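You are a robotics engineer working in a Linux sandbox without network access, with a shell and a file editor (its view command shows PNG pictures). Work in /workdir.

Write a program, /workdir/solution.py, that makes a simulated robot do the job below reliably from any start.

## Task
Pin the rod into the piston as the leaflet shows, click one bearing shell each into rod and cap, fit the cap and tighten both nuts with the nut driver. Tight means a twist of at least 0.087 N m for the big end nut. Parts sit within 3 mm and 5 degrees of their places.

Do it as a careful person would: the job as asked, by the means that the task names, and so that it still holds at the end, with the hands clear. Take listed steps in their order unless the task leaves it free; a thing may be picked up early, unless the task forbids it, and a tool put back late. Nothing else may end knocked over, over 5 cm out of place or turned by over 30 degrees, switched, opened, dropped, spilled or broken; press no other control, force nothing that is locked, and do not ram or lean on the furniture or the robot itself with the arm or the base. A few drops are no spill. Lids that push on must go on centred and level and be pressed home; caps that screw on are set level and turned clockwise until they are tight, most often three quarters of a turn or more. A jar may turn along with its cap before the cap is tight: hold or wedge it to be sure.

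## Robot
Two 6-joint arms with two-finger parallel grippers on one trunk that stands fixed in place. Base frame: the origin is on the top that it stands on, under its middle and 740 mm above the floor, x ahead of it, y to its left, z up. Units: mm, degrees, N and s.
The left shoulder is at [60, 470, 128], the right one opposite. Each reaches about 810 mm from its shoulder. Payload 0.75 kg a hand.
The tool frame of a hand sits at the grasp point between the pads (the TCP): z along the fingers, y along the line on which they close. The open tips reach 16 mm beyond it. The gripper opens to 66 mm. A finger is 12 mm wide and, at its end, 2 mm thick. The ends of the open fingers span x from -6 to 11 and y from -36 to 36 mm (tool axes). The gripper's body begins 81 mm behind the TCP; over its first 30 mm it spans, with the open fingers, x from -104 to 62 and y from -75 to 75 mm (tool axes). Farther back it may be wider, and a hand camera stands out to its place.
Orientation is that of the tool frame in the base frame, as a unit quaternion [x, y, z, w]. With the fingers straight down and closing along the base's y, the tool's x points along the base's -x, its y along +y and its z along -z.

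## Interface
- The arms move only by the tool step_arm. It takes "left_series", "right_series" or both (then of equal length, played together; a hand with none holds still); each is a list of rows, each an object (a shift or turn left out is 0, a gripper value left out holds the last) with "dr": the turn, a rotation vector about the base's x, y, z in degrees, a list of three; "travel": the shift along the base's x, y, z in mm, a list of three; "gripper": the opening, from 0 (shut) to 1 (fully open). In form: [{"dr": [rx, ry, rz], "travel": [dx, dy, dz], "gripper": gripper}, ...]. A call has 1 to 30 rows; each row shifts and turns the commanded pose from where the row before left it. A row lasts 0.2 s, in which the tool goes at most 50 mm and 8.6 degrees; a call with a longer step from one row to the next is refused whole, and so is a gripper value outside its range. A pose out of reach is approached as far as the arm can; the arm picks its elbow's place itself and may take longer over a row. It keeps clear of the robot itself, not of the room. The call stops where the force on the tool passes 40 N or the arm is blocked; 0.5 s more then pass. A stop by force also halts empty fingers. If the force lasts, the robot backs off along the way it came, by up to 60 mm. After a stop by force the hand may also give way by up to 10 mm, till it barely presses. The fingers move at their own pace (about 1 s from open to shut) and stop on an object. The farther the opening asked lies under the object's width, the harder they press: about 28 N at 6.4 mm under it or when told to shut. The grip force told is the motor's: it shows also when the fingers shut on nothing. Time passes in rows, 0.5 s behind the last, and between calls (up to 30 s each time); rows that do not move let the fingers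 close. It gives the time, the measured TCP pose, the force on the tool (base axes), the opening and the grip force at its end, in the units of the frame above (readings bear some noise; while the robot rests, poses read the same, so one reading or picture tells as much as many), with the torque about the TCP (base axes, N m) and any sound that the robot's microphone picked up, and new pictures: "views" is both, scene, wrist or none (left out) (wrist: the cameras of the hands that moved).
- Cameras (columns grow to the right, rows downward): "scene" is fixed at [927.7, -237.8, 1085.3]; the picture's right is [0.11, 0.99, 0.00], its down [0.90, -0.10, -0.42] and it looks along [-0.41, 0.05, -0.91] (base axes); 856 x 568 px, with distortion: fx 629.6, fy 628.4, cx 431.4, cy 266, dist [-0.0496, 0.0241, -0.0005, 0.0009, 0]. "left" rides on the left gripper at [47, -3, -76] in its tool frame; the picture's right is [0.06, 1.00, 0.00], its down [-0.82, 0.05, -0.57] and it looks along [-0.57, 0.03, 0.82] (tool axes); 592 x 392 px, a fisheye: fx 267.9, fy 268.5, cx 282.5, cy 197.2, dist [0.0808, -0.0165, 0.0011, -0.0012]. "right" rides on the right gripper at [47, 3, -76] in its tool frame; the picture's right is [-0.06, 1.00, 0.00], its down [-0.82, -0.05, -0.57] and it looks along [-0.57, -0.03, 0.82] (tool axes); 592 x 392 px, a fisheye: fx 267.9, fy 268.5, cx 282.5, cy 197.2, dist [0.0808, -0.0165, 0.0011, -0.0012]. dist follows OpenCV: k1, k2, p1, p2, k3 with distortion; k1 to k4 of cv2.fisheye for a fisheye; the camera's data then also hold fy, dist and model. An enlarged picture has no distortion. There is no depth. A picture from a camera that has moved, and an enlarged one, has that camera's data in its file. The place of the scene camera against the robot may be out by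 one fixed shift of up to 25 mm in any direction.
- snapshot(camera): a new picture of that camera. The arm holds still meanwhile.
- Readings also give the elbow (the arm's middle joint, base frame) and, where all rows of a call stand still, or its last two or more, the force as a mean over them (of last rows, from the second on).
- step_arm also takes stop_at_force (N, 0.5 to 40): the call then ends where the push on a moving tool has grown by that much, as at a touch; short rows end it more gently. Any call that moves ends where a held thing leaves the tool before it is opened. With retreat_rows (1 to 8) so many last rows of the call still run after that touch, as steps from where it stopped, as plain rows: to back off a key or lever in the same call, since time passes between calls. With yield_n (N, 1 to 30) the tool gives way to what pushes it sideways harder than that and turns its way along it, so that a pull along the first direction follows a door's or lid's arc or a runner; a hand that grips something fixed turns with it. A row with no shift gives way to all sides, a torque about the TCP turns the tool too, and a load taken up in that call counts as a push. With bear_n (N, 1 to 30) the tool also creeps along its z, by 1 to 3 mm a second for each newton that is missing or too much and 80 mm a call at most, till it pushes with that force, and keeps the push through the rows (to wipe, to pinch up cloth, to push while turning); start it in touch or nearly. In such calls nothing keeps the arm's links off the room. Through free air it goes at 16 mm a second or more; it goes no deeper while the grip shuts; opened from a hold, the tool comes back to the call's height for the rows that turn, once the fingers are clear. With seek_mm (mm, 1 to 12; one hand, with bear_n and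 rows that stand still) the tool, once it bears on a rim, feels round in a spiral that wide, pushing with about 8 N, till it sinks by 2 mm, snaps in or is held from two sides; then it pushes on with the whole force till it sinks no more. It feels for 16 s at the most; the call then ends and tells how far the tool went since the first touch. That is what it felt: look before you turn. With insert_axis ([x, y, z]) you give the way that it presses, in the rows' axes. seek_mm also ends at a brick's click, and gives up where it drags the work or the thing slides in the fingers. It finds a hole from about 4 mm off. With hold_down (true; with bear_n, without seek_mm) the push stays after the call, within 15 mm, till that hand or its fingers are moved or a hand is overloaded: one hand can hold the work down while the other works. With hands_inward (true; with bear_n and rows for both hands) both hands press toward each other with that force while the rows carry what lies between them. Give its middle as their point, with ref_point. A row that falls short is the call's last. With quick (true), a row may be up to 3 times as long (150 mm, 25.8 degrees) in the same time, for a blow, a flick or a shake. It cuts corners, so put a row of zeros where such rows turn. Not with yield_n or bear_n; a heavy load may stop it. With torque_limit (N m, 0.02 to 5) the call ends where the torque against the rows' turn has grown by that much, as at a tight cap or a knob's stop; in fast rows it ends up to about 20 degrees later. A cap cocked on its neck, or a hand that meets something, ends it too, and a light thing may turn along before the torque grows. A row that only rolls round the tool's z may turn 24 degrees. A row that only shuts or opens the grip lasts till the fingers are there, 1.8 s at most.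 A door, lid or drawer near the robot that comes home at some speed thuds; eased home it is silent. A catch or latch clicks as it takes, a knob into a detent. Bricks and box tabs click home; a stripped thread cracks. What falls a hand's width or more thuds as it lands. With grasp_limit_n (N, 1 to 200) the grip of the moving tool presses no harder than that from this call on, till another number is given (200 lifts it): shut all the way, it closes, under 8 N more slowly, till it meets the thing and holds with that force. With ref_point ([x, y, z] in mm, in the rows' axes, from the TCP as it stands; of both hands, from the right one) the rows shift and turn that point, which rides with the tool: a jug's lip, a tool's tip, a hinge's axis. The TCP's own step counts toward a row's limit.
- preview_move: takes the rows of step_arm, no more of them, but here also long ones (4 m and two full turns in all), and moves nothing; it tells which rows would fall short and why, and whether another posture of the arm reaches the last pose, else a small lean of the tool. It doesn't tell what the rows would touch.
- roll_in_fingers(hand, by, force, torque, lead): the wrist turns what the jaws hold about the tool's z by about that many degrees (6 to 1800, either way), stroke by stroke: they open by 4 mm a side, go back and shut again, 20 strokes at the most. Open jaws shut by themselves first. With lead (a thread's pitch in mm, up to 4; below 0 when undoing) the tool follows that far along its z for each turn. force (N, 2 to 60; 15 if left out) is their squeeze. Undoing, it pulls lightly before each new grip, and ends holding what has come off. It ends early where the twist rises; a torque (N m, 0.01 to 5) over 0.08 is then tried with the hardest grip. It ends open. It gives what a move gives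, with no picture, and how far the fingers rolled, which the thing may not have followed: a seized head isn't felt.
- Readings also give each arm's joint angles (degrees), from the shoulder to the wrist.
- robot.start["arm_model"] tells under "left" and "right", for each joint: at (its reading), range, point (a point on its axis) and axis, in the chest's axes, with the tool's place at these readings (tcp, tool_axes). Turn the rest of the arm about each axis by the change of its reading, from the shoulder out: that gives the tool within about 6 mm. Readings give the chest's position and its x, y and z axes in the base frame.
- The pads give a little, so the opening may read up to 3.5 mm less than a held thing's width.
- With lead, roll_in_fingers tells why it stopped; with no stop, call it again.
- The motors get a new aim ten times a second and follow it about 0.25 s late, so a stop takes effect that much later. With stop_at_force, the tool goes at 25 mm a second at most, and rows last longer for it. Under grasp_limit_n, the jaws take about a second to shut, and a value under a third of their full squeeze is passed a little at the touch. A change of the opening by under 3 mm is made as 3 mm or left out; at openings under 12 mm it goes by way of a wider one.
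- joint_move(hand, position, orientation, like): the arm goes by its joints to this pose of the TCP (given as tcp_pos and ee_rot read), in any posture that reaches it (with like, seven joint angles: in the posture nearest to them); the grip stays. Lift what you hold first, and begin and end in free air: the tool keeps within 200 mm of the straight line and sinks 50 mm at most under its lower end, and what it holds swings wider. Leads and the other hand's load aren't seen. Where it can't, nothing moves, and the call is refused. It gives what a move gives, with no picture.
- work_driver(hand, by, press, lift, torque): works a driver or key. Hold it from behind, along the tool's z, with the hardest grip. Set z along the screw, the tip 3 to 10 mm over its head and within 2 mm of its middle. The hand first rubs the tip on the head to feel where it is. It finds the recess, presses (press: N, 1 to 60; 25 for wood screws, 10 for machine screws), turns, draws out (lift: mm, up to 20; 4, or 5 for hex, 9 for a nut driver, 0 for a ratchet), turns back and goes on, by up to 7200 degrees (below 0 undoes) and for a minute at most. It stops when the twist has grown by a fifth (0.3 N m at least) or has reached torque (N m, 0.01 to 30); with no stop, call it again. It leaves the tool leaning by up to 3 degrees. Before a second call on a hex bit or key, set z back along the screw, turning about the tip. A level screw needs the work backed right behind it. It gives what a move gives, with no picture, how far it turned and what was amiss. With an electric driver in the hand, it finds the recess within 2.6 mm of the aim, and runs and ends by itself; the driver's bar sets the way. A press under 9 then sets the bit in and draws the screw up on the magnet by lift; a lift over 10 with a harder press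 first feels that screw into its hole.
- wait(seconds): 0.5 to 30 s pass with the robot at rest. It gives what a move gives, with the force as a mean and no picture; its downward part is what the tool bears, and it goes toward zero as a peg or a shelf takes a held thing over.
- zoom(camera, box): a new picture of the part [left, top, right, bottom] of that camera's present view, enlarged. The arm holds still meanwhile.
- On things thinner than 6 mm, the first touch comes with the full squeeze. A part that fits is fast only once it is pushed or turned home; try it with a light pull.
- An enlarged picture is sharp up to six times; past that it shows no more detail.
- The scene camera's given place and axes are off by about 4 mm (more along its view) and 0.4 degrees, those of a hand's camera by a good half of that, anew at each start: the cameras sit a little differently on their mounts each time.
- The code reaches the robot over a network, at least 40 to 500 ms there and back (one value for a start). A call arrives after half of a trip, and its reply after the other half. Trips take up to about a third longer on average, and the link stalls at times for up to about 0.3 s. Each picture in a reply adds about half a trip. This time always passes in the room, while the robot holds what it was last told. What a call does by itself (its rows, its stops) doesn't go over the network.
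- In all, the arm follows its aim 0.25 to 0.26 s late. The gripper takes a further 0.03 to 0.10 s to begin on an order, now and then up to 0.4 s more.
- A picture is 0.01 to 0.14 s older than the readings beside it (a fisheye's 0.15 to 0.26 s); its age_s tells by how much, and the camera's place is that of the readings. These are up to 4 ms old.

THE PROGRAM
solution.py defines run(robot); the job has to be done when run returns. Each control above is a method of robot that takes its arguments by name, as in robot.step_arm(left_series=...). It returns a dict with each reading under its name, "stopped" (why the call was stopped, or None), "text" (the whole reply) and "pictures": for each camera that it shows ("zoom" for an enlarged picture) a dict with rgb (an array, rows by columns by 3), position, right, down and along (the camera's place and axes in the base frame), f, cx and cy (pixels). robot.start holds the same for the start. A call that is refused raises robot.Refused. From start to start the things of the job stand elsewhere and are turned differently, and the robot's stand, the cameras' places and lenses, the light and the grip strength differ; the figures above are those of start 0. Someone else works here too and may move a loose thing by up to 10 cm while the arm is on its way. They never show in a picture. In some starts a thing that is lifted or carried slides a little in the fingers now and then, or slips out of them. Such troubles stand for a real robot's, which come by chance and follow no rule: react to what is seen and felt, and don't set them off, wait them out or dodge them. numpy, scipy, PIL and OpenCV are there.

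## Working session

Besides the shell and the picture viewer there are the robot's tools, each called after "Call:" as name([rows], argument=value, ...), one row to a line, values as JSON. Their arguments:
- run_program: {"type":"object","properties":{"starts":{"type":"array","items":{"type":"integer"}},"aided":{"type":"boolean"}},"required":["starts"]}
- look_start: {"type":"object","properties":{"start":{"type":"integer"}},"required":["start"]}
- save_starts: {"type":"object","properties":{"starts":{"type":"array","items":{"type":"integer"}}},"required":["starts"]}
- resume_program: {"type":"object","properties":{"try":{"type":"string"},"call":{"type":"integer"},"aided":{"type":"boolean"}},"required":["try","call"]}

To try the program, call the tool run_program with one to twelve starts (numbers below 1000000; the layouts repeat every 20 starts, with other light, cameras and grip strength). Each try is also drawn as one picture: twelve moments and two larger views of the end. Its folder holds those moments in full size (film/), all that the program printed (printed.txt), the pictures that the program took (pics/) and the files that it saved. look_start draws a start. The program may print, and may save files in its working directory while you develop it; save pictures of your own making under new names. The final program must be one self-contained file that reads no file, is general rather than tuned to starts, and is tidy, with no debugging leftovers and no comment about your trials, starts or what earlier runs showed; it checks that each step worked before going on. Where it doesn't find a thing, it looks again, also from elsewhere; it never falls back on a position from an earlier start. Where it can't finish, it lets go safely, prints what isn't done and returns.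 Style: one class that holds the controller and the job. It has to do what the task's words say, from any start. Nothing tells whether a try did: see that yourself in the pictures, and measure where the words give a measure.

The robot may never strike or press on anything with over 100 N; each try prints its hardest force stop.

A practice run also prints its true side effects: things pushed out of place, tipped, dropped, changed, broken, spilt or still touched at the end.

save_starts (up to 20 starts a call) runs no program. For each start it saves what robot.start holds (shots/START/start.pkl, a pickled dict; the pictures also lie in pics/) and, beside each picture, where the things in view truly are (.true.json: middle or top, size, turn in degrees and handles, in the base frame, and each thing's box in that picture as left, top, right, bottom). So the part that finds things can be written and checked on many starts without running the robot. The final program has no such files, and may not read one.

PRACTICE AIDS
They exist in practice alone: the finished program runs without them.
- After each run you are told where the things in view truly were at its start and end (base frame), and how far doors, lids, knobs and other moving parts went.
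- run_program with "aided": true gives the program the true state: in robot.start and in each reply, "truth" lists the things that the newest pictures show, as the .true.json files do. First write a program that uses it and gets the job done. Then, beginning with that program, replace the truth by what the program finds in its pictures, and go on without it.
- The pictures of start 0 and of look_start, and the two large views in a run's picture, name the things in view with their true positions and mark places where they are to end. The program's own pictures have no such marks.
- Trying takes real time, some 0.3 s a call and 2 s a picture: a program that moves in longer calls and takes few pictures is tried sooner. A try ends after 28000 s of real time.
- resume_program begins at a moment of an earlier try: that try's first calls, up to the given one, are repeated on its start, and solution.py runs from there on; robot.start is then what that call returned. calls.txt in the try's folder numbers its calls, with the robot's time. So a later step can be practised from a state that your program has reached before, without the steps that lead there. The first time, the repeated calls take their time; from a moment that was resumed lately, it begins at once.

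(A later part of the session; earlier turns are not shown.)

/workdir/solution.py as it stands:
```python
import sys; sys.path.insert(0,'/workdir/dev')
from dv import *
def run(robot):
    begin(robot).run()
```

```bash
cd /workdir; sed -n 1,240p src/g_leaflet.py
```

```text
    # ------------------------------------------------------------ the steps of the leaflet

    def check(self, holds, complaint):
        if not holds:
            raise Unfinished(complaint)

    def turn_piston(self):
        """Turns the piston round in its fixture, so that the open end of its bore faces the robot."""
        seat, way = HALVES[1], [20 * Z, 56 * Z - 54 * X]
        side, _ = self.fetch("piston", way if norm(self.where("piston")[:2, 3]) < 20 else [25 * Z], [seat], way)
        self.travel(side, self.tool_for("piston", pose(way[1]) @ seat))
        self.look([side], ["piston"])
        self.glide(side, self.tool_for("piston", pose(24 * Z) @ seat))
        for _ in range(5):
            self.look([side, "scene"], ["piston"])
            self.bring("piston", pose(16.5 * Z) @ seat, -Z, [(0, 20, 15), (0, -20, 15)], 0.5)
            if all(self.advance("piston", pose(height * Z) @ seat, -Z) < 2.5 for height in (11, 5, -1)):
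                break
            self.advance("piston", pose(22 * Z) @ seat, Z)
            self.loosened("piston")
        else:
            raise Unfinished("the piston does not go into its fixture")
        self.let_go("piston", spread((0.6, 0.6, 0.4), (0.4, 0.4, 2)), seat)
        self.expect("piston", self.look([side, "scene"], ["piston"]))
        shift, turn = self.offset("piston", seat)
        self.check(norm(shift) < 2.5 and norm(turn) < 4, "the piston does not sit in its fixture")

    def rod_seat(self):
        """Where the rod belongs: its small end at the piston's bore and its big end between the fixture's posts."""
        bore = apply(self.where("piston"), PIN_HEIGHT * Z)
        up = unit((PIN_HEIGHT + ROD_LENGTH) * Z - bore)
        across = unit(np.cross(up, 2 * X - self.where("piston")[:3, 0]))
        return frame(bore + ROD_LENGTH * up, np.cross(across, up), across, up)

    def rod_offset(self):
        """How far the rod's small end lies from the middle of the piston's bore, in the piston's axes."""
        return apply(inv(self.where("piston")) @ self.where("rod"), -ROD_LENGTH * Z) - PIN_HEIGHT * Z

    def set_rod(self):
        """Stands the rod in the piston, its small end between the bosses."""
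        small_end = [(0, 8, -133), (0, -8, -133)]
        side, k = self.fetch("rod", [42 * Z], self.rod_seat() @ HALVES, [42 * Z])

        def above(height):
            return pose(height * Z) @ self.rod_seat() @ HALVES[k]

        self.travel(side, self.tool_for("rod", above(44)))
        for _ in range(5):
            self.look([side, "scene"], ["rod", "piston"])
            self.bring("rod", above(35), -Z, small_end)
            if all(self.advance("rod", above(height), -Z) < 2.5 for height in (27, 19, 12, 5)):
                break
            self.advance("rod", above(40), Z)
            self.loosened("rod")
        else:
            raise Unfinished("the rod does not go into the piston")
        for attempt in range(5):
            self.look([side], ["rod", "piston"])
            self.bring("rod", above(2), -Z, small_end, 0.4)
            self.advance("rod", above(-1.5), -Z)
            self.bear(side)
            self.look([side], ["rod", "piston"])
            if abs(self.rod_offset()[1]) < 0.6 or attempt == 4:
                break
            self.advance("rod", above(5), Z)
        self.let_go("rod", spread(0.5, 0.4))
        self.expect("rod", self.look([side, "scene"], ["rod", "piston"]))
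        self.check(norm(self.rod_offset()[1:]) < 1.8, "the rod's small end is off the piston's bore")

    def insert_pin(self):
        """Slides the pin through the near boss and the rod."""
        rolls, before = pose(PIN_HEIGHT * Z) @ spin(0, range(0, 360, 5)), [-46 * X, 10 * Z - 52 * X]
        side, k = self.fetch("pin", [25 * Z], self.where("piston") @ pose(15 * X) @ rolls, before)

        def out_by(distance):
            return self.where("piston") @ pose(distance * X) @ rolls[k]

        self.travel(side, self.tool_for("pin", pose(before[1]) @ out_by(15)))
        for _ in range(6):
            self.look([side, "scene"], ["pin", "piston", "rod"])
            self.move(side, self.tool_for("pin", out_by(62)))
            self.look([side], ["pin", "piston"])
            self.bring("pin", out_by(58.5), X, [-28 * X])
            if self.feed("pin", [out_by(d) for d in (56, 53.5, 50)], X, (0, 1, 3)):
                if self.feed("pin", [out_by(d) for d in (45, 41, 37, 33, 27, 21, 15)], X, (0, 2, 4, 6, 8)):
                    break
            self.glide(side, self.tool_for("pin", out_by(64)), 6)
            self.loosened("pin")
            self.jolt(0.5, 0.1)
        else:
            raise Unfinished("the pin does not go into its bore")
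        out = self.offset("pin", out_by(0))[0, 0]
        self.let_go("pin", spread((3, 0.1, 0.1), 0.1), pose(out * X) @ rolls[k], "piston")

    def push_pin(self):
        """Pushes the pin home with the shut fingertips."""
        tips = pokes((27, 0, PIN_HEIGHT - 1), -X, range(34, 56, 4), range(160, 201, 10))
        side, T = self.handier({side: self.grip_costs(side, "piston", tips, [self.where("piston")], [-24 * X])[0]
                                for side in SIDES}, tips.poses)
        self.fingers(side, 0)
        self.travel(side, self.where("piston") @ pose((self.things["pin"].pose[0, 3] + 10) * X) @ T)
        for attempt in range(5):
            seen = self.look([side], ["pin", "piston"])
            out = self.things["pin"].pose[0, 3]
            if attempt and seen and out < 1.4:
                return
            self.settle(side, self.where("piston") @ pose((max(out, 0) + 2) * X) @ T, X, 0.8)
            out = self.shove(side, self.where("piston") @ T, X, 3, 11)
            self.bear(side)
            self.move(side, self.where("piston") @ pose((out + 13) * X) @ T)
            self.put("pin", pose((out + 0.7, 0, PIN_HEIGHT)), spread((2, 0.1, 0.1), 0.1), "piston")
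            self.unsettle("piston", spread((0.5, 0.5, 0.05), (0.1, 0.1, 1)))
            self.jolt(0.5, 0.1)
        raise Unfinished("the pin does not go home")

    def rattle_rod(self, kept):
        """Notes that the pinned rod, and the cap on it, may have shifted in their play; kept is what is still known."""
        self.rattle("rod", pose(SPLIT_FACE * Z), spread((0.9, 0.9, 0.15), (0.4, 0.4, 0.8)), kept)
        if self.things["cap"].parent == "rod":
            self.rattle("cap", pose(0.2 * Z) @ spin(0, 180), spread((0.25, 0.25, 0.3), (0.4, 0.2, 0.3)), kept)

    def fit_shell(self, name, host):
        """Clicks a bearing shell into the rod or the cap."""
        if host == "rod":
            self.rattle_rod(0.3)
        if self.things[name].parent != host or not self.lies_in(name, 2.5, 7):
            self.lay_shell(name, host)
            self.check(self.lies_in(name, 2.5, 7), f"the {name} lies askew in the {host}")
        clicked = self.press_shell(name, host)
        self.check(self.lies_in(name, 2.5, 4.5) if clicked else self.lies_in(name, 0.5, 2),
                   f"the {name} does not click into the {host}")
        self.rattle(name, np.eye(4), spread(0.15, 0.3), 0.3)

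    def lies_in(self, name, shift, turn):
        """Whether a shell lies so near its place in its bore."""
        offsets = np.array([self.offset(name, self.where(self.things[name].parent) @ T) for T in HALVES])
        return (np.linalg.norm(offsets, axis=2) < [shift, turn]).all(1).any()

    def lay_shell(self, name, host):
        side, k = self.fetch(name, [25 * Z], self.where(host) @ pose(6 * Z) @ HALVES, [36 * Z])

        def above(height):
            return self.where(host) @ pose(height * Z) @ HALVES[k]

        self.travel(side, self.tool_for(name, above(42)))
        self.look([side, "scene"], [name, host])
        self.glide(side, self.tool_for(name, above(20)))
        self.expect(name, self.look([side], [name, host]) or self.look([side, "scene"], [name]))
        self.bring(name, above(12), -Z, [(0, 20, -10), (0, -20, -10)])
        self.advance(name, above(6), -Z)
        self.let_go(name, spread((1, 0.2, 0.5), (4, 1, 1)), pose(0.6 * Z) @ HALVES[k], host)
        self.expect(name, self.look([side, "scene"], [name, host]))

    def press_shell(self, name, host):
        """Presses a shell down into its bore, harder and harder; tells whether it clicked."""
        side, T = self.point_at(host, (0, 0, -SHELL_BORE), range(15, 61, 5))
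        self.look([side], [host])
        self.settle(side, pose(3 * Z) @ self.where(host) @ T, -Z, 0.8)
        clicks = self.clicks
        for force in (0, 8, 14, 19, 24, 29):
            if self.move(side, pose(-1 * Z) @ self.where(host) @ T, -force * Z)["stopped"] or self.clicks > clicks:
                break
        self.bear(side)
        self.move(side, pose(20 * Z) @ self.where(host) @ T)
        self.unsettle(name, spread(0.6, 1.5))
        self.unsettle(host, spread((0.5, 0.5, 0.1), 0.3))
        self.jolt(0.5, 0.1)
        self.expect(name, self.look([side, "scene"], [name, host]))
        return self.clicks > clicks

    def fit_cap(self):
        """Turns the cap over and lowers it over the studs."""
        seats, holes = spin(0, 180) @ HALVES, [(0, STUD_Y, 0), (0, -STUD_Y, 0)]
        on_studs = self.things["cap"].parent == "rod"
        side, k = self.fetch("cap", [(40 if on_studs else 30) * Z], self.where("rod") @ pose(5 * Z) @ seats, [35 * Z])

        def above(height):
            return self.where("rod") @ pose(height * Z) @ seats[k]

        def height():
            return apply(inv(self.where("rod")) @ self.where("cap"), holes)[:, 2].max()

        self.travel(side, self.tool_for("cap", above(STUD_TOP + 18)))
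        for _ in range(6):
            self.rattle_rod(0.7)
            self.look([side, "scene"], ["cap", "rod"])
            self.move(side, self.tool_for("cap", above(STUD_TOP + 8)))
            self.look([side], ["cap", "rod"])
            self.bring("cap", above(STUD_TOP + 2), -Z, holes, 0.45)
            self.advance("cap", above(STUD_TOP - 5), -Z)
            self.loosened("cap")
            if self.look([side, "scene"], ["cap", "rod"]) and height() < STUD_TOP - 2.5:
                break
            self.advance("cap", above(STUD_TOP + 8), Z)
            self.loosened("cap")
        else:
            raise Unfinished("the cap does not go over the studs")
        self.feed("cap", [above(height) for height in (20, 14, 8, 1)], -Z, (0, 2, 4))
        self.let_go("cap", spread((0.3, 0.3, 2), (1, 0.5, 0.5)), seats[k], "rod")
        self.expect("cap", self.look([side, "scene"], ["cap", "rod"]))
        self.check(height() < 2.5, "the cap does not sit on the rod")

    def stud(self, end, height=0):
        """The frame on the stud at the rod's end towards y (end 1) or away from it (-1), so far above the split face."""
        T = self.where("rod")
        return T @ spin(2, 180 * (T[0, 0] < 0)) @ pose((0, end * STUD_Y, height))

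    def height(self, name):
        """How far above the rod's split face a thing is."""
        return self.offset(name, self.where("rod"))[0, 2]

    def on_stud(self, name, end, height, doubt):
        """Notes that a thing stands upright on a stud, turned as it is."""
        yaw = flattened(inv(self.stud(end)) @ self.where(name))[:3, :3]
        self.put(name, inv(self.where("rod")) @ self.stud(end, height) @ frame(0 * Z, *yaw.T), doubt, "rod")

    def look_at_stud(self, cameras, end, names, kept=0.7, turns=()):
        """Looks at the named things on or over a stud."""
        self.rattle_rod(kept)
        box = box_points(np.array([(-20, 20, -22, 22, -5, 125 if "driver" in names else 46)]), 999)
        return self.look(cameras, [*names, "cap"], apply(self.stud(end) @ pose(-8 * end * Y), box), ("board", "rod"), turns)

    def start_nut(self, name, end):
        """Sets a nut on a stud and gives it its first part of a turn with the fingers."""
        if name in self.things and self.things[name].parent == "rod":
            side = self.look_over(self.stud(end, STUD_TOP)[:3, 3], 70)
            if self.look_at_stud([side, "scene"] if side else ["scene"], end, [name], 0, (0, -20, 20)):
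                return
        if name not in self.things or not self.holder(name):
            self.lost.add(name)
        side, _ = self.fetch(name, [20 * Z], self.stud(end, STUD_TOP) @ spin(2, range(0, 60, 10)), [15 * Z])
        _, T, angle = self.widest_arc([side], self.stud(end, STUD_TOP), [inv(self.things[name].pose)], 18, ["rod"])
        yaw = flattened(T @ self.things[name].pose)[:3, :3]

        def above(height):
            return self.stud(end, STUD_TOP + height) @ frame(0 * Z, *yaw.T) @ spin(2, -0.15 * angle)

        self.travel(side, self.tool_for(name, above(14)))
        self.look_at_stud([side], end, [name])
```

```bash
cd /workdir; sed -n 241,440p src/g_leaflet.py; cat dev/dv.py dev/dry.py dev/off.py
```

```text
        for _ in range(6):
            self.move(side, self.tool_for(name, above(6)))
            self.expect(name, self.look_at_stud([side, "scene"], end, [name]))
            self.bring(name, above(2.5), -Z, [(0, 0, 0)], 0.45)
            self.advance(name, above(-2), -Z)
            self.loosened(name)
            seen = self.look_at_stud([side, "scene"], end, [name])
            shift = self.offset(name, above(0))[0]
            if seen and shift[2] < -0.3 and norm(shift[:2]) < 1.5:
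                break
        else:
            raise Unfinished(f"the {name} does not take to its stud")
        T = inv(self.stud(end)) @ self.tool_for(name, above(-1.5))
        self.play(side, self.commands(side, self.orbit(side, self.stud(end), T, 0.8 * angle, 4.5)))
        self.on_stud(name, end, STUD_TOP - 1.2, spread((0.1, 0.1, 0.4), (0.2, 0.2, 5)))
        self.draw_back(side)
        self.expect(name, self.look_at_stud([side, "scene"], end, [name], 0.3, (0, -20, 20)))

    def fetch_driver(self, places):
        """Takes the driver out of its holder or off a nut."""
        on_nut = self.things["driver"].parent == "rod"
        return self.fetch("driver", [(18 if on_nut else 38) * Z], places, [15 * Z])

    def seat_driver(self, name, end):
        """Stands the driver on a nut."""
        sockets = spin(2, 30) @ SIXTHS
        side, k = self.fetch_driver(self.where(name) @ sockets)

        def above(height):
            return self.where(name) @ pose((NUT_HEIGHT + height) * Z) @ sockets[k]

        def sinks(depth):
            self.advance("driver", above(-depth), -Z)
            self.loosened("driver")
            seen = self.look_at_stud([side, "scene"], end, ["driver"])
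            return seen and self.offset("driver", above(-depth))[0, 2] < 2.6

        self.travel(side, self.tool_for("driver", above(13)))
        self.look_at_stud([side, "scene"], end, ["driver"], 0.3)
        for _ in range(8):
            self.move(side, self.tool_for("driver", above(5)))
            self.unsettle(name, spread((0.05, 0.05, 0.1), (0, 0, 4)))
            self.look_at_stud([side, "scene"], end, [name, "driver"], 0.7, (0, -20, 20))
            self.bring("driver", above(1.8), -Z, [(0, 0, 0)], 0.35)
            if sinks(4.5) and sinks(SOCKET_DEPTH + 1):
                break
        else:
            self.move(side, self.tool_for("driver", above(13)))
            raise Unfinished(f"the driver does not go onto the {name}")
        self.on_stud("driver", end, self.height(name) + NUT_HEIGHT - SOCKET_DEPTH, spread((0.15, 0.15, 0.4), (0.3, 0.3, 3)))
        self.draw_back(side)

    def tighten(self, name, end):
        """Turns the driver on a nut, stroke by stroke, till the nut sits on the cap and the handle slips in the fingers.

        The squeeze of the fingers sets the twist at which it slips.
        """
        if "driver" in self.lost or self.holder("driver") or norm(self.offset("driver", self.stud(end))[0, :2]) > 5:
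            self.seat_driver(name, end)
        tools = hand_poses((0, 0, 55), range(50, 71, 5), 0, 0, 9)
        side, T, arc = self.widest_arc(SIDES, self.stud(end, CAP_BOSS + 4), tools, 44, ["driver"])
        self.park(OTHER[side])

        def centre():
            return self.stud(end, self.height("driver"))

        def turn(angle, count):
            """Makes so many strokes; returns by how much the driver stayed behind them, up to a sixth of a turn."""
            for _ in range(count):
                self.expect("driver", self.stroke(side, centre(), T, angle, TWIST_GRIP, 44) > 24)
                self.things["driver"].pose = self.things["driver"].pose @ screwed(angle)
            expected = self.where("driver")
            self.on_stud("driver", end, self.height("driver"), spread((0.15, 0.15, 0.15 + 0.05 * count), (0.3, 0.3, 7)))
            self.jolt(0.6, 0.1)
            self.expect("driver", self.look_at_stud([side, "scene"], end, ["driver"], 0.5, (0, 20, 40) * bool(count)))
            return (self.offset("driver", expected)[1, 2] + 10) % 60 - 10

        self.travel(side, backed(centre() @ T, 35), gap=44)
        self.arms[side].grip = self.handling["driver"].final[0]
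        turn(0, 0)
        self.glide(side, centre() @ T)
        stalls = 0
        for _ in range(30):
            left = (self.height("driver") + SOCKET_DEPTH - NUT_HEIGHT - CAP_BOSS) / PITCH * 360
            if left > arc + 90 and not stalls:
                stalls = int(turn(arc, int(np.clip((left - 90) / arc, 1, 4))) > 20)
            else:
                stalls = stalls + 1 if turn(min(arc, 40), 1) > min(arc, 40) / 2 else 0
            if stalls == 2:
                break
        self.draw_back(side)
        self.check(stalls == 2 and left < 500, f"the {name} does not get tight")
        self.put(name, self.things["driver"].pose @ pose((SOCKET_DEPTH - NUT_HEIGHT) * Z, 30 * Z), spread(0.15, (0.2, 0.2, 4)), "rod")

    def stow_driver(self):
        """Puts the driver back into its holder."""
        seats = pose(HOMES["driver"]) @ spin(2, range(0, 360, 15))
        side, k = self.fetch_driver(pose(5 * Z) @ seats)

        def above(height):
            return pose(height * Z) @ seats[k]

        self.travel(side, self.tool_for("driver", above(HOLDER_DEPTH + 14)))
        for _ in range(5):
            self.look([side, "scene"], ["driver"])
            self.move(side, self.tool_for("driver", above(HOLDER_DEPTH + 6)))
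            self.look([side], ["driver"])
            self.bring("driver", above(HOLDER_DEPTH + 2), -Z, [(0, 0, 0)])
            if all(self.advance("driver", above(height), -Z) < 2.6 for height in (25, 17, 9, 1)):
                break
            self.glide(side, self.tool_for("driver", above(HOLDER_DEPTH + 8)))
            self.loosened("driver")
        else:
            raise Unfinished("the driver does not go into its holder")
        self.let_go("driver", HOME_DOUBTS["driver"], seats[k])
        self.expect("driver", self.look([side, "scene"], ["driver"]))

    # ------------------------------------------------------------ the whole job

    def prepare(self):
        """Finds the board, the leaflet and the nuts, and learns how the arms and their cameras are off."""
        view = self.view("scene")
        self.find_board(view)
        self.find_leaflet(view)
        self.spot_nuts(view)
        for side in SIDES:
            self.find_mount(side, self.robot.start["pictures"][side])
            self.park(side)
        for side in SIDES:
            self.calibrate(side)

    def steps(self):
        """What has to be done, in the leaflet's order."""
        yield "finding the parts", self.prepare
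        yield "turning the piston's open side to the robot", self.turn_piston
        yield "setting the rod into the piston", self.set_rod
        yield "putting the pin in", self.insert_pin
        yield "pushing the pin home", self.push_pin
        yield "clicking a shell into the rod", functools.partial(self.fit_shell, "shell 2", "rod")
        yield "clicking a shell into the cap", functools.partial(self.fit_shell, "shell 1", "cap")
        yield "fitting the cap", self.fit_cap
        nuts = sorted(NUTS, key=lambda name: -self.where(name)[1, 3] if name in self.things else 0)
        for step, text in ((self.start_nut, "starting"), (self.tighten, "tightening")):
            for name, end in zip(nuts, (1, -1)):
                yield f"{text} the {name}", functools.partial(step, name, end)
        yield "putting the driver back", self.stow_driver

    def recover(self):
        """Frees the hands after a mishap, and sees whether the board or the leaflet has moved."""
        for side, arm in self.arms.items():
            self.bear(side)
            if arm.grip and not self.load(side):
                self.draw_back(side)
        if "leaflet" in self.things:
            for side in SIDES:
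                if not self.load(side):
                    self.park(side)
            self.follow_board()
            self.find_leaflet(self.view("scene"))

    def withdraw(self):
        """Puts down what the hands still hold, and takes them clear."""
        for side in SIDES:
            name = self.load(side)
            if name:
                upright = pose(turn=turn_of(self.where(name)))
                upright[2, 3] = -apply(upright, box_points(self.models[name].boxes, 999))[:, 2].min()
                self.put_down(name, self.free_spots(name, upright)[0][0], upright)
            self.park(side)

    def attempt(self, step, tries):
        """Does a step, and again after a mishap; returns what went wrong in the end, or None."""
        trouble = None
        for _ in range(tries):
            try:
                if trouble:
                    self.recover()
                return step()
            except (Unfinished, self.robot.Refused) as error:
                trouble = str(error) or "a call was refused"
                print(f"Trouble: {trouble}.")
        return trouble

    def run(self):
        steps = self.steps()
        for text, step in steps:
            if self.attempt(step, 4):
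                print("Not done:", ", ".join([text] + [text for text, _ in steps]) + ".")
                break
        else:
            print("The rod is pinned into the piston, both shells and the cap are in, and both nuts are tight.")
        if self.attempt(self.withdraw, 2):
            print("The hands could not be taken clear.")


def run(robot):
    PistonJob(robot).run()
"""dev wrapper: logging, checkpoints, overlays"""
import pickle, time, os, glob
from tools import *
from rec import Rec
import core
np.set_printoptions(precision=2,suppress=True,linewidth=200)
def describe(T):
    z=T[:3,2]; return 'tilt %.0f head %.0f'%(np.degrees(np.arccos(-z[2])),np.degrees(np.arctan2(z[1],z[0])))+' x '+str(T[:3,0])+' at '+str(T[:3,3].round(0))
class Dev(PistonJob):
    overlays=True
    def log(s,*a):
        with open('log.txt','a') as f: print(f'[{s.robot.n-1} t{getattr(s,"t",0):.0f}]',*a,file=f)
    def take_in(s,r):
        s.t=r['t']; s.reply=r
        for l in r.get('text','').split('\n'):
            if any(w in l for w in ('sound','click','thud','crack','heard')): s.log('SOUND',l,repr(r.get('heard')))
        if r.get('stopped'): s.log('STOP',r['stopped'])
        return super().take_in(r)
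    def match(s,*a,**o):
        s.last_fit=super().match(*a,**o); return s.last_fit
    def draw(s,views,names,marks,f=None,tag=''):
        th={n:Record(**vars(t)) for n,t in s.things.items()}
        if f:
            for n in f.poses: th[n].pose=f.poses[n]
        for v in views:
            order=[*names,*marks]; order+=[n for n in th if th[n].shape is not None and n not in order]
            B=[(th[n].shape if n in (*names,*marks) else blind(th[n].shape),world_pose(th,n)) for n in order]
            im=np.concatenate([v.picture['rgb'],overlay(v.picture,world_pose(th,v.carrier),B,1,6)],1)
            Image.fromarray(im).save(f'look_{s.robot.n-1:04d}_{v.carrier.split()[0]}{tag}.jpg',quality=88)
    def recognise(s,views,names,marks=('board',),**o):
        t=time.process_time(); ok=super().recognise(views,names,marks,**o); f=s.last_fit
        s.log('look',' '.join(v.carrier.split()[0] for v in views),'ok' if not ok and f.share>0.6 else 'FAIL',' '.join(f'{n}:{a:.2f}/{b}' for n,(a,b) in f.match.items()),f'{time.process_time()-t:.1f}s')
        for k,n in enumerate(f.poses):
            if n!='scene camera' and np.abs(f.twists[6*k:6*k+6]).max()>0.6: s.log('     ',n,f.twists[6*k:6*k+6])
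        if s.overlays: s.draw(views,names,marks,f)
        return ok
    def rediscover(s,views,name,*a,**o):
        t=time.process_time(); b=s.things.get(name); ok=super().rediscover(views,name,*a,**o)
        s.log('rediscover',name,ok,twist_of(inv(b.pose)@s.things[name].pose) if ok and b else '',f'{time.process_time()-t:.1f}s')
        if s.overlays and s.things.get(name): s.draw(views,[name],('board',),None,'_re')
        return ok
    def settle(s,side,goal,*a,**o):
        n=s.robot.n; m=super().settle(side,goal,*a,**o); s.log('settle',side,f'{m:.2f} in {s.robot.n-n}'); return m
    def fingers(s,side,gap,*a,**o):
        g=super().fingers(side,gap,*a,**o); s.log('fingers',side,gap,'->',g,'force',s.reply[side+'_gripper_force']); return g
    def move(s,side,goal,push=None):
        a=s.arms[side]; aim=s.posture(side,goal); moves=aim-a.posture
        r=super().move(side,goal,push)
        if push is not None and np.any(push): s.log('   push',push,'miss',s.miss(side,goal,PAD),'at',apply(s.things[side].pose,PAD),'F',r[side+'_ft_force'])
        with open('moves.pkl','ab') as f: pickle.dump(dict(n=s.robot.n-1,side=side,aim=aim,moves=moves,push=push,cmd=posture_for(side,a.command),q=a.posture,bias=a.bias,play=a.play,held=[n for n in PARTS if n in s.things and s.holder(n)==side]),f)
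        return r
    def choose(s,name,*a,**o):
        t=time.process_time(); c=super().choose(name,*a,**o)
        s.log('choose',name,c.side[0]+c.way[0],round(float(c.cost),1),c.grip.width,describe(s.where(name)@c.grip.poses[c.number]),f'{time.process_time()-t:.1f}s'); return c
    def advance(s,name,T,way,*a,**o):
        r=super().advance(name,T,way,*a,**o); s.log('advance',name,'to',T[:3,3],'short %.1f'%r,'off',twist_of(inv(T)@s.where(name))); return r
    def travel(s,side,goal,*a,**o):
        t=time.process_time(); n=s.robot.n; super().travel(side,goal,*a,**o); s.log('travel',side,describe(s.things[side].pose),f'{time.process_time()-t:.1f}s')
    def save(s,tag):
        d={k:v for k,v in vars(s).items() if k not in('robot','reply','models','last_fit','handling')}
        pickle.dump(d,open(f'ck_{tag}.pkl','wb')); s.log('checkpoint',tag)
    done=0; stop_at=99
    def steps(s):
        for k,(text,step) in enumerate(super().steps()):
            if s.done<=k<s.stop_at: s.log('=== STEP',k,text); yield text,step
    def attempt(s,step,tries):
        def logged():
            try: return step()
            except Exception as e:
                import traceback; s.log('TROUBLE',repr(e),' < '.join(f'{f.name}:{f.lineno}' for f in traceback.extract_tb(e.__traceback__)[::-1][:5])); raise
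        r=super().attempt(logged,tries)
        if not r and step!=s.withdraw: s.done+=1; s.save(f's{s.done}')
        return r
    def offset(s,name,T):
        o=super().offset(name,T)
        if norm(o[1])<100: s.log('   offset',name,o.ravel())
        return o
    def rod_offset(s): o=super().rod_offset(); s.log('   rod offset',o); return o
    def stroke(s,side,centre,T,angle,*a):
        g=super().stroke(side,centre,T,angle,*a); s.log('stroke',angle,'gap',g); return g
    def widest_arc(s,*a):
        r=super().widest_arc(*a); s.log('arc',r[0],describe(r[1]),r[2]); return r
    def follow_board(s):
        b=s.arms['left'].base; super().follow_board(); s.log('follow_board',twist_of(b@inv(s.arms['left'].base)))
    def off(s,side,goal): return twist_of(inv(goal)@s.things[side].pose)
    def shot(s,camera,points=None,tag=''):
        v=s.view(camera,points); Image.fromarray(v.picture['rgb']).save(f'shot_{s.robot.n-1:04d}_{camera}{tag}.jpg',quality=90); return v
def begin(robot,ck=None):
    robot=Rec(robot); J=Dev(robot)
    if ck:
        d=pickle.load(open(ck,'rb')); vars(J).update(d)
        robot.n=int([l for l in open(os.path.dirname(ck)+'/log.txt') if l.strip().endswith('checkpoint '+os.path.basename(ck)[3:-4])][0][1:].split()[0])+1
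        for a in J.arms.values():
            if np.shape(getattr(a,'friction_doubt',0))!=(12,12): a.friction_doubt=FRICTION_DOUBT; a.bias=a.bias*0; a.play=a.play*0
        for n in J.things:
            if n in J.models: J.things[n].shape=J.models[n].shape
    return J
"""kinematic dry run of the whole job"""
from off import *
import json,sys
class Dry(Dev):
    quiet=True
    def log(s,*a):
        l=' '.join(map(str,a)); s.lines.append(l)
        if not s.quiet: print(l,flush=True)
    def at(s,side,q):
        if joint_room(q)<0: s.log('WARN range',side,q)
        s.note_posture(side,np.array(q)); return dict(stopped=None)
    def follow(s,side,corners,step,gaps={},**o):
        c=np.array([s.arms[side].posture,*corners]); s.length+=np.linalg.norm(np.diff(c,axis=0)*LEVERS,axis=1).sum()
        if np.abs(np.diff(c,axis=0)).max()>40: s.log('WARN jump')
        if gaps.get(0) is not None: s.arms[side].gap=gaps[0]
        return s.at(side,corners[-1])
    def move(s,side,goal,push=None): return s.at(side,s.posture(side,goal))
    def play(s,side,commands,*a,**o): return s.at(side,commands[-1]+sag(commands[-1]))
    def bear(s,*a,**o): pass
    def pause(s): pass
    def follow_board(s): pass
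    def find_leaflet(s,v): pass
    def view(s,*a): pass
    def look(s,*a,**o): return True
    def save(s,t): pass
    def locate(s,name): s.lost.discard(name)
    def prepare(s): pass
    def fingers(s,side,gap,force=200):
        a=s.arms[side]; a.gap=a.grip.width-1.5 if gap==0 and a.grip else gap; return a.gap
    def settle(s,side,goal,*a,**o): s.move(side,goal); return 0
    def press_shell(s,name,host): super().press_shell(name,host); return True
    def stroke(s,*a): return 30
    def look_at_stud(s,cameras,end,names,*a):
        if names==['driver'] and s.things['driver'].parent=='rod' and s.height('driver')<24.85:
            s.things['driver'].pose=s.things['driver'].pose@screwed(-min(40,(24.85-s.height('driver'))*360))
        return True
    def offset(s,*a): return PistonJob.offset(s,*a)
    def rod_offset(s): return PistonJob.rod_offset(s)
    def advance(s,*a,**o): return PistonJob.advance(s,*a,**o)
def dry(k,quiet=True):
    J=layout(k); J.__class__=Dry; del J.log; J.lines=[]; J.length=0; J.quiet=quiet
    tr=json.load(open(glob.glob(f'/workdir/shots/{k}/pics/*scene.true.json')[0]))['things']
    P=[(apply(inv(BOARD[k]),t['centre']),t['yaw']) for t in tr if t['name']=='big end nut']
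    yaw=turn_of(BOARD[k])[2]
    for (p,y),n in zip(P,NUTS): J.put(n,pose((*p[:2],ground_at(p)),(0,0,y-yaw)),spread(1,1))
    return J
if __name__=='__main__':
    a,b=map(int,sys.argv[1].split('-')); import io,contextlib
    for k in (map(int,sys.argv[2].split(',')) if len(sys.argv)>2 else range(20)):
        J=dry(k,len(sys.argv)<4); t=time.time()
        if a>1: J.things['piston'].pose=spin(2,180)
        if a>2: J.things['rod'].pose=pose(166*Z)
        if a>4: J.put('pin',pose(46*Z),spread(1,1),'piston')
        if a>5: J.put('shell 2',np.eye(4),spread(1,1),'rod')
        if a>6: J.put('shell 1',np.eye(4),spread(1,1),'cap')
        if a>7: J.put('cap',spin(0,180),spread(1,1),'rod')
        J.done=a; J.stop_at=b+1
        with contextlib.redirect_stdout(io.StringIO() if J.quiet else sys.stdout): J.run()
        print(k,'done' if J.done>b else f'FAILED {J.done}',f'{time.time()-t:.0f}s len {J.length/1000:.1f}',' | '.join(' '.join(l.split()[1:l.split().index(next(w for w in l.split()[1:] if '.' in w))+1]) for l in J.lines if l.startswith('choose')),*{l[:110] for l in J.lines if l.startswith(('WARN','TROUBLE'))},flush=True)
"""offline job from a checkpoint or a saved start"""
from dv import *
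class Fake:
    n=0
    class Refused(Exception): pass
    def __init__(s,start): s.start=start
    def snapshot(s,camera): return s.start
def fresh(start):
    os.chdir('/tmp'); J=Dev(Fake(pickle.load(open(f'/workdir/shots/{start}/start.pkl','rb')))); J.log=lambda *a:print(*a); return J
def offline(ck,start=0):
    J=fresh(start); vars(J).update(pickle.load(open(ck,'rb')))
    for a in J.arms.values():
        if np.shape(getattr(a,'friction_doubt',0))!=(12,12): a.friction_doubt=FRICTION_DOUBT
    for n in J.things:
        if n in J.models: J.things[n].shape=J.models[n].shape
    return J
def layout(k):
    """surveyed and parked"""
    f=f'/workdir/dev/cache/lay{k}.pkl'
    if not os.path.exists(f):
        J=fresh(k); v=J.view('scene'); J.find_board(v); J.find_leaflet(v); J.spot_nuts(v); print([J.where(n)[:3,3] for n in NUTS if n in J.things]); os.makedirs('/workdir/dev/cache',exist_ok=True)
        pickle.dump((J.where('leaflet'),J.things['scene camera'].pose,J.arms['left'].base),open(f,'wb'))
    J=fresh(k); L,C,B=pickle.load(open(f,'rb'))
    J.things['leaflet']=Record(pose=L,parent=None,shape=J.models['leaflet'].shape); J.put('scene camera',C,spread(1,0.1))
    B=inv(BOARD[k])
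    for side in SIDES: J.arms[side].base=B; J.note_posture(side,PARKING[side].copy())
    return J
def why(J,side,T,gap,name):
    a=J.arms[side]; B=J.surroundings(side,(OTHER[side],name)); q=J.posture(side,T)
    r=np.minimum(q-JOINT_RANGE[:,0],JOINT_RANGE[:,1]-q)
    return 'room %.0f(j%d) hand %.1f arm %.0f'%(r.min(),r.argmin(),clearance(T[None],hand_body(gap),B,30)[0],arm_clearance(side,q+a.offsets,a.base,B,60)[0])
def stage(J,n):
    """things as after step n"""
    J.things['piston'].pose=spin(2,180)
    if n>=2: J.things['rod'].pose=pose(166*Z)
    if n>=3: J.put('pin',pose(46*Z),spread(1,1),'piston')
    if n>=4: J.put('shell 1',np.eye(4),spread(1,1),'rod')
    if n>=5: J.put('shell 2',np.eye(4),spread(1,1),'cap')
    if n>=6: J.things['cap'].pose=pose(166*Z)@spin(0,180)
    return J
```

View /workdir/start0/pics/000_scene.png

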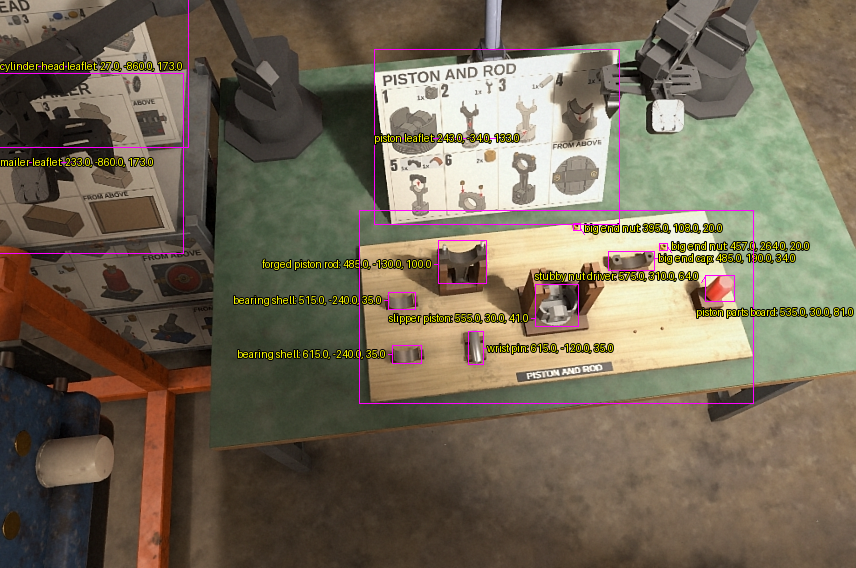

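```bash
cd /workdir; cat /tmp/p5.py; cat dev/ed.py; cat build.py
```

```text
import sys; sys.path.insert(0,'/workdir/dev')
from dry import *
for k in map(int,sys.argv[1].split(',')):
    J=dry(k); print('LAYOUT',k,J.where('leaflet')[:3,3],turn_of(flattened(J.where('leaflet')))[2].round(),'board',BOARD[k][:2,3]); J.things['piston'].pose=spin(2,180)
    P=J.rod_seat()@HALVES; how=J.handling['rod']
    E=J.endings('rod',itertools.product(SIDES,how.final),P,[42*Z])
    for e in E:
        for i in np.argsort(e.costs)[:3:2]: T=P[e.best[i]]@e.grip.poses[i]; print(' place',e.side,'%.1f'%e.costs[i],describe(T),e.postures[i].round(),why(J,e.side,T,30,'rod'),'| back',why(J,e.side,backed(T,40),30,'rod'),'| up',why(J,e.side,pose(42*Z)@T,22,'rod'))
    for g in how.final+how.relays:
        c=J.grip_costs('right','rod',g,[J.where('rod')],[42*Z])[0]
        for i in np.argsort(c)[:1]: T=J.where('rod')@g.poses[i]; print(' take',g.width,'%.1f'%c[i],describe(T),J.posture('right',T).round(),why(J,'right',T,30,'rod'),'| back',why(J,'right',backed(T,40),30,'rod'),'| up',why(J,'right',pose(42*Z)@T,22,'rod'))
def sub(f,a,b,n=1):
    f='/workdir/'+({'m':'src/b_models.py','c':'src/c_fit.py','d':'src/d_arm.py','e':'src/e_job.py','f':'src/f_steps.py','g':'src/g_leaflet.py','a':'src/a_geometry.py','dv':'dev/dv.py'}.get(f,f))
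    s=open(f).read(); assert s.count(a)>=1,(f,a); assert n==0 or s.count(a)==1,('many',f,a); open(f,'w').write(s.replace(a,b))
def method(f,name,text):
    """replaces a method (or appends it)"""
    import re
    f='/workdir/'+({'e':'src/e_job.py','f':'src/f_steps.py','g':'src/g_leaflet.py'}.get(f,f)); s=open(f).read()
    m=re.search(r'^    def '+name+r'\(.*?(?=^\n    def |^\n    # ----|\Z)',s,re.S|re.M)
    text=text.strip('\n')+'\n'
    open(f,'w').write(s[:m.start()]+text+s[m.end():] if m else s+'\n'+text)
"""python build.py [final | SCRIPT]: concatenates src into dev/core.py; solution.py is the final file or a dev stub"""
import sys,glob
src=''.join(open(f).read() for f in sorted(glob.glob('/workdir/src/*.py')))
open('/workdir/dev/core.py','w').write(src)
if len(sys.argv)>1:
    open('/workdir/solution.py','w').write(src if sys.argv[1]=='final' else "import sys; sys.path.insert(0,'/workdir/dev')\n"+open(f'/workdir/dev/{sys.argv[1]}.py').read())
```

```bash
cd /workdir; python build.py; python /tmp/p5.py 0,1,3,7,13,10 2>&1 | cut -c1-330
```

```text
LAYOUT 0 [-218.09  -63.81    0.97] 0.0 board [555.  30.]
 place left 0.9 tilt 60 head -0 x [ 0.5  -0.    0.87] at [-13.   0. 100.] [-55.  45.  64.  66.  51.  89.] room 19(j1) hand 5.2 arm 21 | back room 25(j1) hand 20.6 arm 13 | up room 22(j1) hand 4.0 arm 30
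 place left 1.1 tilt 55 head -0 x [ 0.57 -0.    0.82] at [-13.   0. 101.] [-54.  45.  61.  58.  52.  97.] room 19(j1) hand 3.3 arm 28 | back room 25(j1) hand 17.7 arm 23 | up room 21(j1) hand 3.4 arm 36
 place right 55.2 tilt 70 head -0 x [0.34 0.   0.94] at [-13.   0. 104.] [ 60.  58.  44. -74.  58. -88.] room 6(j1) hand 3.3 arm -11 | back room 12(j1) hand 10.6 arm -12 | up room 7(j2) hand 5.9 arm -12
 place right 56.4 tilt 65 head -0 x [0.42 0.   0.91] at [-13.   0.  99.] [ 59.  59.  41. -66.  58. -94.] room 5(j1) hand 6.8 arm -12 | back room 12(j1) hand 14.2 arm -11 | up room 3(j2) hand 3.5 arm -12
 take 21.5 109.4 tilt 70 head 0 x [-0.34  0.   -0.94] at [ -81. -160.   96.] [ 56.  27. 106. -98.  52. 129.] room 37(j1) hand -2.4 arm -11 | back room 39(j5) hand -10.8 arm -11 | up room 40(j4) hand 4.2 arm -9
 take 20 0.0 tilt 25 head 90 x [-0.    0.91  0.42] at [ -70. -168.  128.] [ 30.  29.  72.  23.  68. 114.] room 35(j1) hand 4.0 arm 52 | back room 36(j2) hand 20.5 arm 50 | up room 32(j2) hand 30.0 arm 48
LAYOUT 1 [-204.77  113.2     1.04] -2.0 board [555.  30.]
 place left 37.8 tilt 55 head -0 x [0.57 0.   0.82] at [-13.   0. 101.] [-54.  45.  61.  58.  52.  97.] room 19(j1) hand 3.3 arm -10 | back room 25(j1) hand 17.7 arm 2 | up room 21(j1) hand 3.4 arm -8
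 place left 38.9 tilt 65 head -0 x [0.42 0.   0.91] at [-13.   0. 106.] [-56.  45.  67.  75.  51.  82.] room 19(j1) hand 4.9 arm -10 | back room 25(j1) hand 9.1 arm -8 | up room 22(j1) hand 5.0 arm -1
 place right 7.2 tilt 65 head -0 x [0.42 0.   0.91] at [-13.   0. 106.] [ 59.  58.  40. -66.  58. -95.] room 6(j1) hand 4.9 arm 13 | back room 13(j1) hand 9.1 arm 3 | up room 2(j2) hand 5.0 arm 27
 place right 9.4 tilt 65 head -0 x [-0.42  0.   -0.91] at [-10.   0. 105.] [ 59.  59.  39. -66.  58.  84.] room 5(j1) hand 3.3 arm 14 | back room 12(j1) hand 22.6 arm 5 | up room 1(j2) hand 3.7 arm 28
 take 21.5 19.6 tilt 80 head 0 x [-0.17  0.   -0.98] at [ -82. -160.  101.] [  58.   30.  108. -108.   61.  140.] room 28(j5) hand -0.2 arm 12 | back room 28(j5) hand 18.4 arm 21 | up room 35(j5) hand 4.3 arm 27
 take 20 0.0 tilt 25 head 90 x [-0.    0.91  0.42] at [ -70. -168.  128.] [ 30.  29.  72.  23.  68. 114.] room 35(j1) hand 4.0 arm 52 | back room 36(j2) hand 20.5 arm 50 | up room 32(j2) hand 30.0 arm 48
LAYOUT 3 [-240.73  -59.43    1.09] -13.0 board [555.  30.]
 place left 29.2 tilt 55 head -0 x [0.57 0.   0.82] at [-13.   0. 101.] [-54.  45.  61.  58.  52.  97.] room 19(j1) hand 3.3 arm -7 | back room 25(j1) hand 17.7 arm 1 | up room 21(j1) hand 3.4 arm -0
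 place left 31.5 tilt 50 head -0 x [ 0.64 -0.    0.77] at [-12.   0. 102.] [-53.  46.  57.  49.  54. 105.] room 18(j1) hand -0.0 arm -1 | back room 24(j1) hand 15.3 arm 4 | up room 19(j2) hand 3.3 arm 5
 place right 13.5 tilt 65 head -0 x [0.42 0.   0.91] at [-13.   0. 106.] [ 59.  58.  40. -66.  58. -95.] room 6(j1) hand 4.9 arm 3 | back room 13(j1) hand 20.0 arm 7 | up room 2(j2) hand 5.0 arm 7
 place right 15.3 tilt 70 head -0 x [0.34 0.   0.94] at [-13.   0. 111.] [ 60.  58.  43. -73.  58. -89.] room 6(j1) hand 2.1 arm 2 | back room 13(j1) hand 16.2 arm 4 | up room 7(j2) hand 6.8 arm 7
 take 21.5 48.0 tilt 65 head 0 x [-0.42  0.   -0.91] at [ -80. -160.   97.] [ 56.  25. 105. -90.  48. 122.] room 36(j4) hand -2.4 arm 37 | back room 40(j4) hand 15.3 arm 14 | up room 37(j4) hand 4.3 arm 59
 take 20 0.0 tilt 25 head 90 x [-0.    0.91  0.42] at [ -70. -168.  128.] [ 30.  29.  72.  23.  68. 114.] room 35(j1) hand 4.0 arm 52 | back room 36(j2) hand 20.5 arm 50 | up room 32(j2) hand 30.0 arm 48
LAYOUT 7 [-215.37   84.56    1.04] 2.0 board [555.  30.]
 place left 28.2 tilt 55 head -0 x [0.57 0.   0.82] at [-13.   0. 101.] [-54.  45.  61.  58.  52.  97.] room 19(j1) hand 3.3 arm -7 | back room 25(j1) hand 17.7 arm 7 | up room 21(j1) hand 3.4 arm -4
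 place left 29.0 tilt 60 head -0 x [0.5  0.   0.87] at [-13.   0. 107.] [-55.  44.  64.  66.  51.  90.] room 20(j1) hand 1.9 arm -7 | back room 25(j1) hand 18.5 arm 7 | up room 22(j1) hand 5.0 arm -3
 place right 18.5 tilt 65 head -0 x [0.42 0.   0.91] at [-13.   0. 106.] [ 59.  58.  40. -66.  58. -95.] room 6(j1) hand 4.9 arm 4 | back room 13(j1) hand 12.1 arm -6 | up room 2(j2) hand 5.0 arm 14
 place right 20.1 tilt 65 head -0 x [-0.42  0.   -0.91] at [-10.   0. 105.] [ 59.  59.  39. -66.  58.  84.] room 5(j1) hand 3.3 arm 5 | back room 12(j1) hand 22.6 arm -5 | up room 1(j2) hand 3.7 arm 14
 take 21.5 99.3 tilt 65 head 0 x [-0.42  0.   -0.91] at [ -80. -160.   97.] [ 56.  25. 105. -90.  48. 122.] room 36(j4) hand -2.4 arm 7 | back room 40(j4) hand -3.9 arm -5 | up room 37(j4) hand 4.3 arm 18
 take 20 0.0 tilt 25 head 90 x [-0.    0.91  0.42] at [ -70. -168.  128.] [ 30.  29.  72.  23.  68. 114.] room 35(j1) hand 4.0 arm 52 | back room 36(j2) hand 20.5 arm 50 | up room 32(j2) hand 30.0 arm 48
LAYOUT 13 [-244.23    2.57    1.2 ] -1.0 board [555.  30.]
 place left 13.1 tilt 55 head -0 x [0.57 0.   0.82] at [-13.   0. 101.] [-54.  45.  61.  58.  52.  97.] room 19(j1) hand 3.3 arm 2 | back room 25(j1) hand 17.7 arm 7 | up room 21(j1) hand 3.4 arm 5
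 place left 16.0 tilt 60 head -0 x [0.5  0.   0.87] at [-13.   0. 107.] [-55.  44.  64.  66.  51.  90.] room 20(j1) hand 1.9 arm -0 | back room 25(j1) hand 18.5 arm 10 | up room 22(j1) hand 5.0 arm 3
 place right 18.4 tilt 65 head -0 x [0.42 0.   0.91] at [-13.   0. 106.] [ 59.  58.  40. -66.  58. -95.] room 6(j1) hand 4.9 arm 0 | back room 13(j1) hand 20.7 arm 3 | up room 2(j2) hand 5.0 arm 4
 place right 20.7 tilt 65 head -0 x [0.42 0.   0.91] at [-13.   0.  99.] [ 59.  59.  41. -66.  58. -94.] room 5(j1) hand 6.8 arm -1 | back room 12(j1) hand 23.7 arm 2 | up room 3(j2) hand 3.5 arm 4
 take 21.5 54.7 tilt 65 head 0 x [-0.42  0.   -0.91] at [ -80. -160.   97.] [ 56.  25. 105. -90.  48. 122.] room 36(j4) hand -2.4 arm 18 | back room 40(j4) hand 12.6 arm -2 | up room 37(j4) hand 4.3 arm 33
 take 20 0.0 tilt 25 head 90 x [-0.    0.91  0.42] at [ -70. -168.  128.] [ 30.  29.  72.  23.  68. 114.] room 35(j1) hand 4.0 arm 52 | back room 36(j2) hand 20.5 arm 50 | up room 32(j2) hand 30.0 arm 48
LAYOUT 10 [-207.94  -14.79    1.06] 1.0 board [555. -70.]
 place left 126.2 tilt 50 head 180 x [-0.64 -0.    0.77] at [ 12.  -0. 116.] [-39.  71.  11. -41. 132. -58.] room -22(j2) hand -3.7 arm 14 | back room -22(j4) hand 15.1 arm 11 | up room -22(j4) hand 7.0 arm 8
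 place left 136.5 tilt 55 head 180 x [ 0.57 -0.   -0.82] at [  9.  -0. 120.] [-39.  72.  11. -46. 135. 119.] room -23(j4) hand -4.0 arm 8 | back room -24(j4) hand 16.4 arm 5 | up room -25(j4) hand 7.4 arm 2
 place right 2.0 tilt 55 head -0 x [0.57 0.   0.82] at [-13.   0. 101.] [ 51.  38.  73. -62.  47. -92.] room 26(j1) hand 3.3 arm 12 | back room 31(j1) hand 17.7 arm 18 | up room 29(j1) hand 3.4 arm 23
 place right 4.7 tilt 60 head -0 x [0.5  0.   0.87] at [-13.   0. 107.] [ 52.  38.  76. -71.  47. -84.] room 26(j1) hand 1.9 arm 10 | back room 32(j1) hand 17.2 arm 11 | up room 29(j1) hand 5.0 arm 24
 take 21.5 105.2 tilt 65 head 0 x [-0.42  0.   -0.91] at [ -80. -160.   90.] [  46.   16.  123. -107.   43.  136.] room 31(j4) hand -3.4 arm -11 | back room 34(j4) hand -13.1 arm -12 | up room 29(j4) hand 3.3 arm -8
 take 20 0.0 tilt 15 head 90 x [-0.    0.97  0.26] at [ -70. -166.  129.] [ 23.  22.  80.  14.  73. 110.] room 39(j4) hand 8.8 arm 56 | back room 33(j4) hand 25.6 arm 55 | up room 32(j4) hand 30.0 arm 54
```

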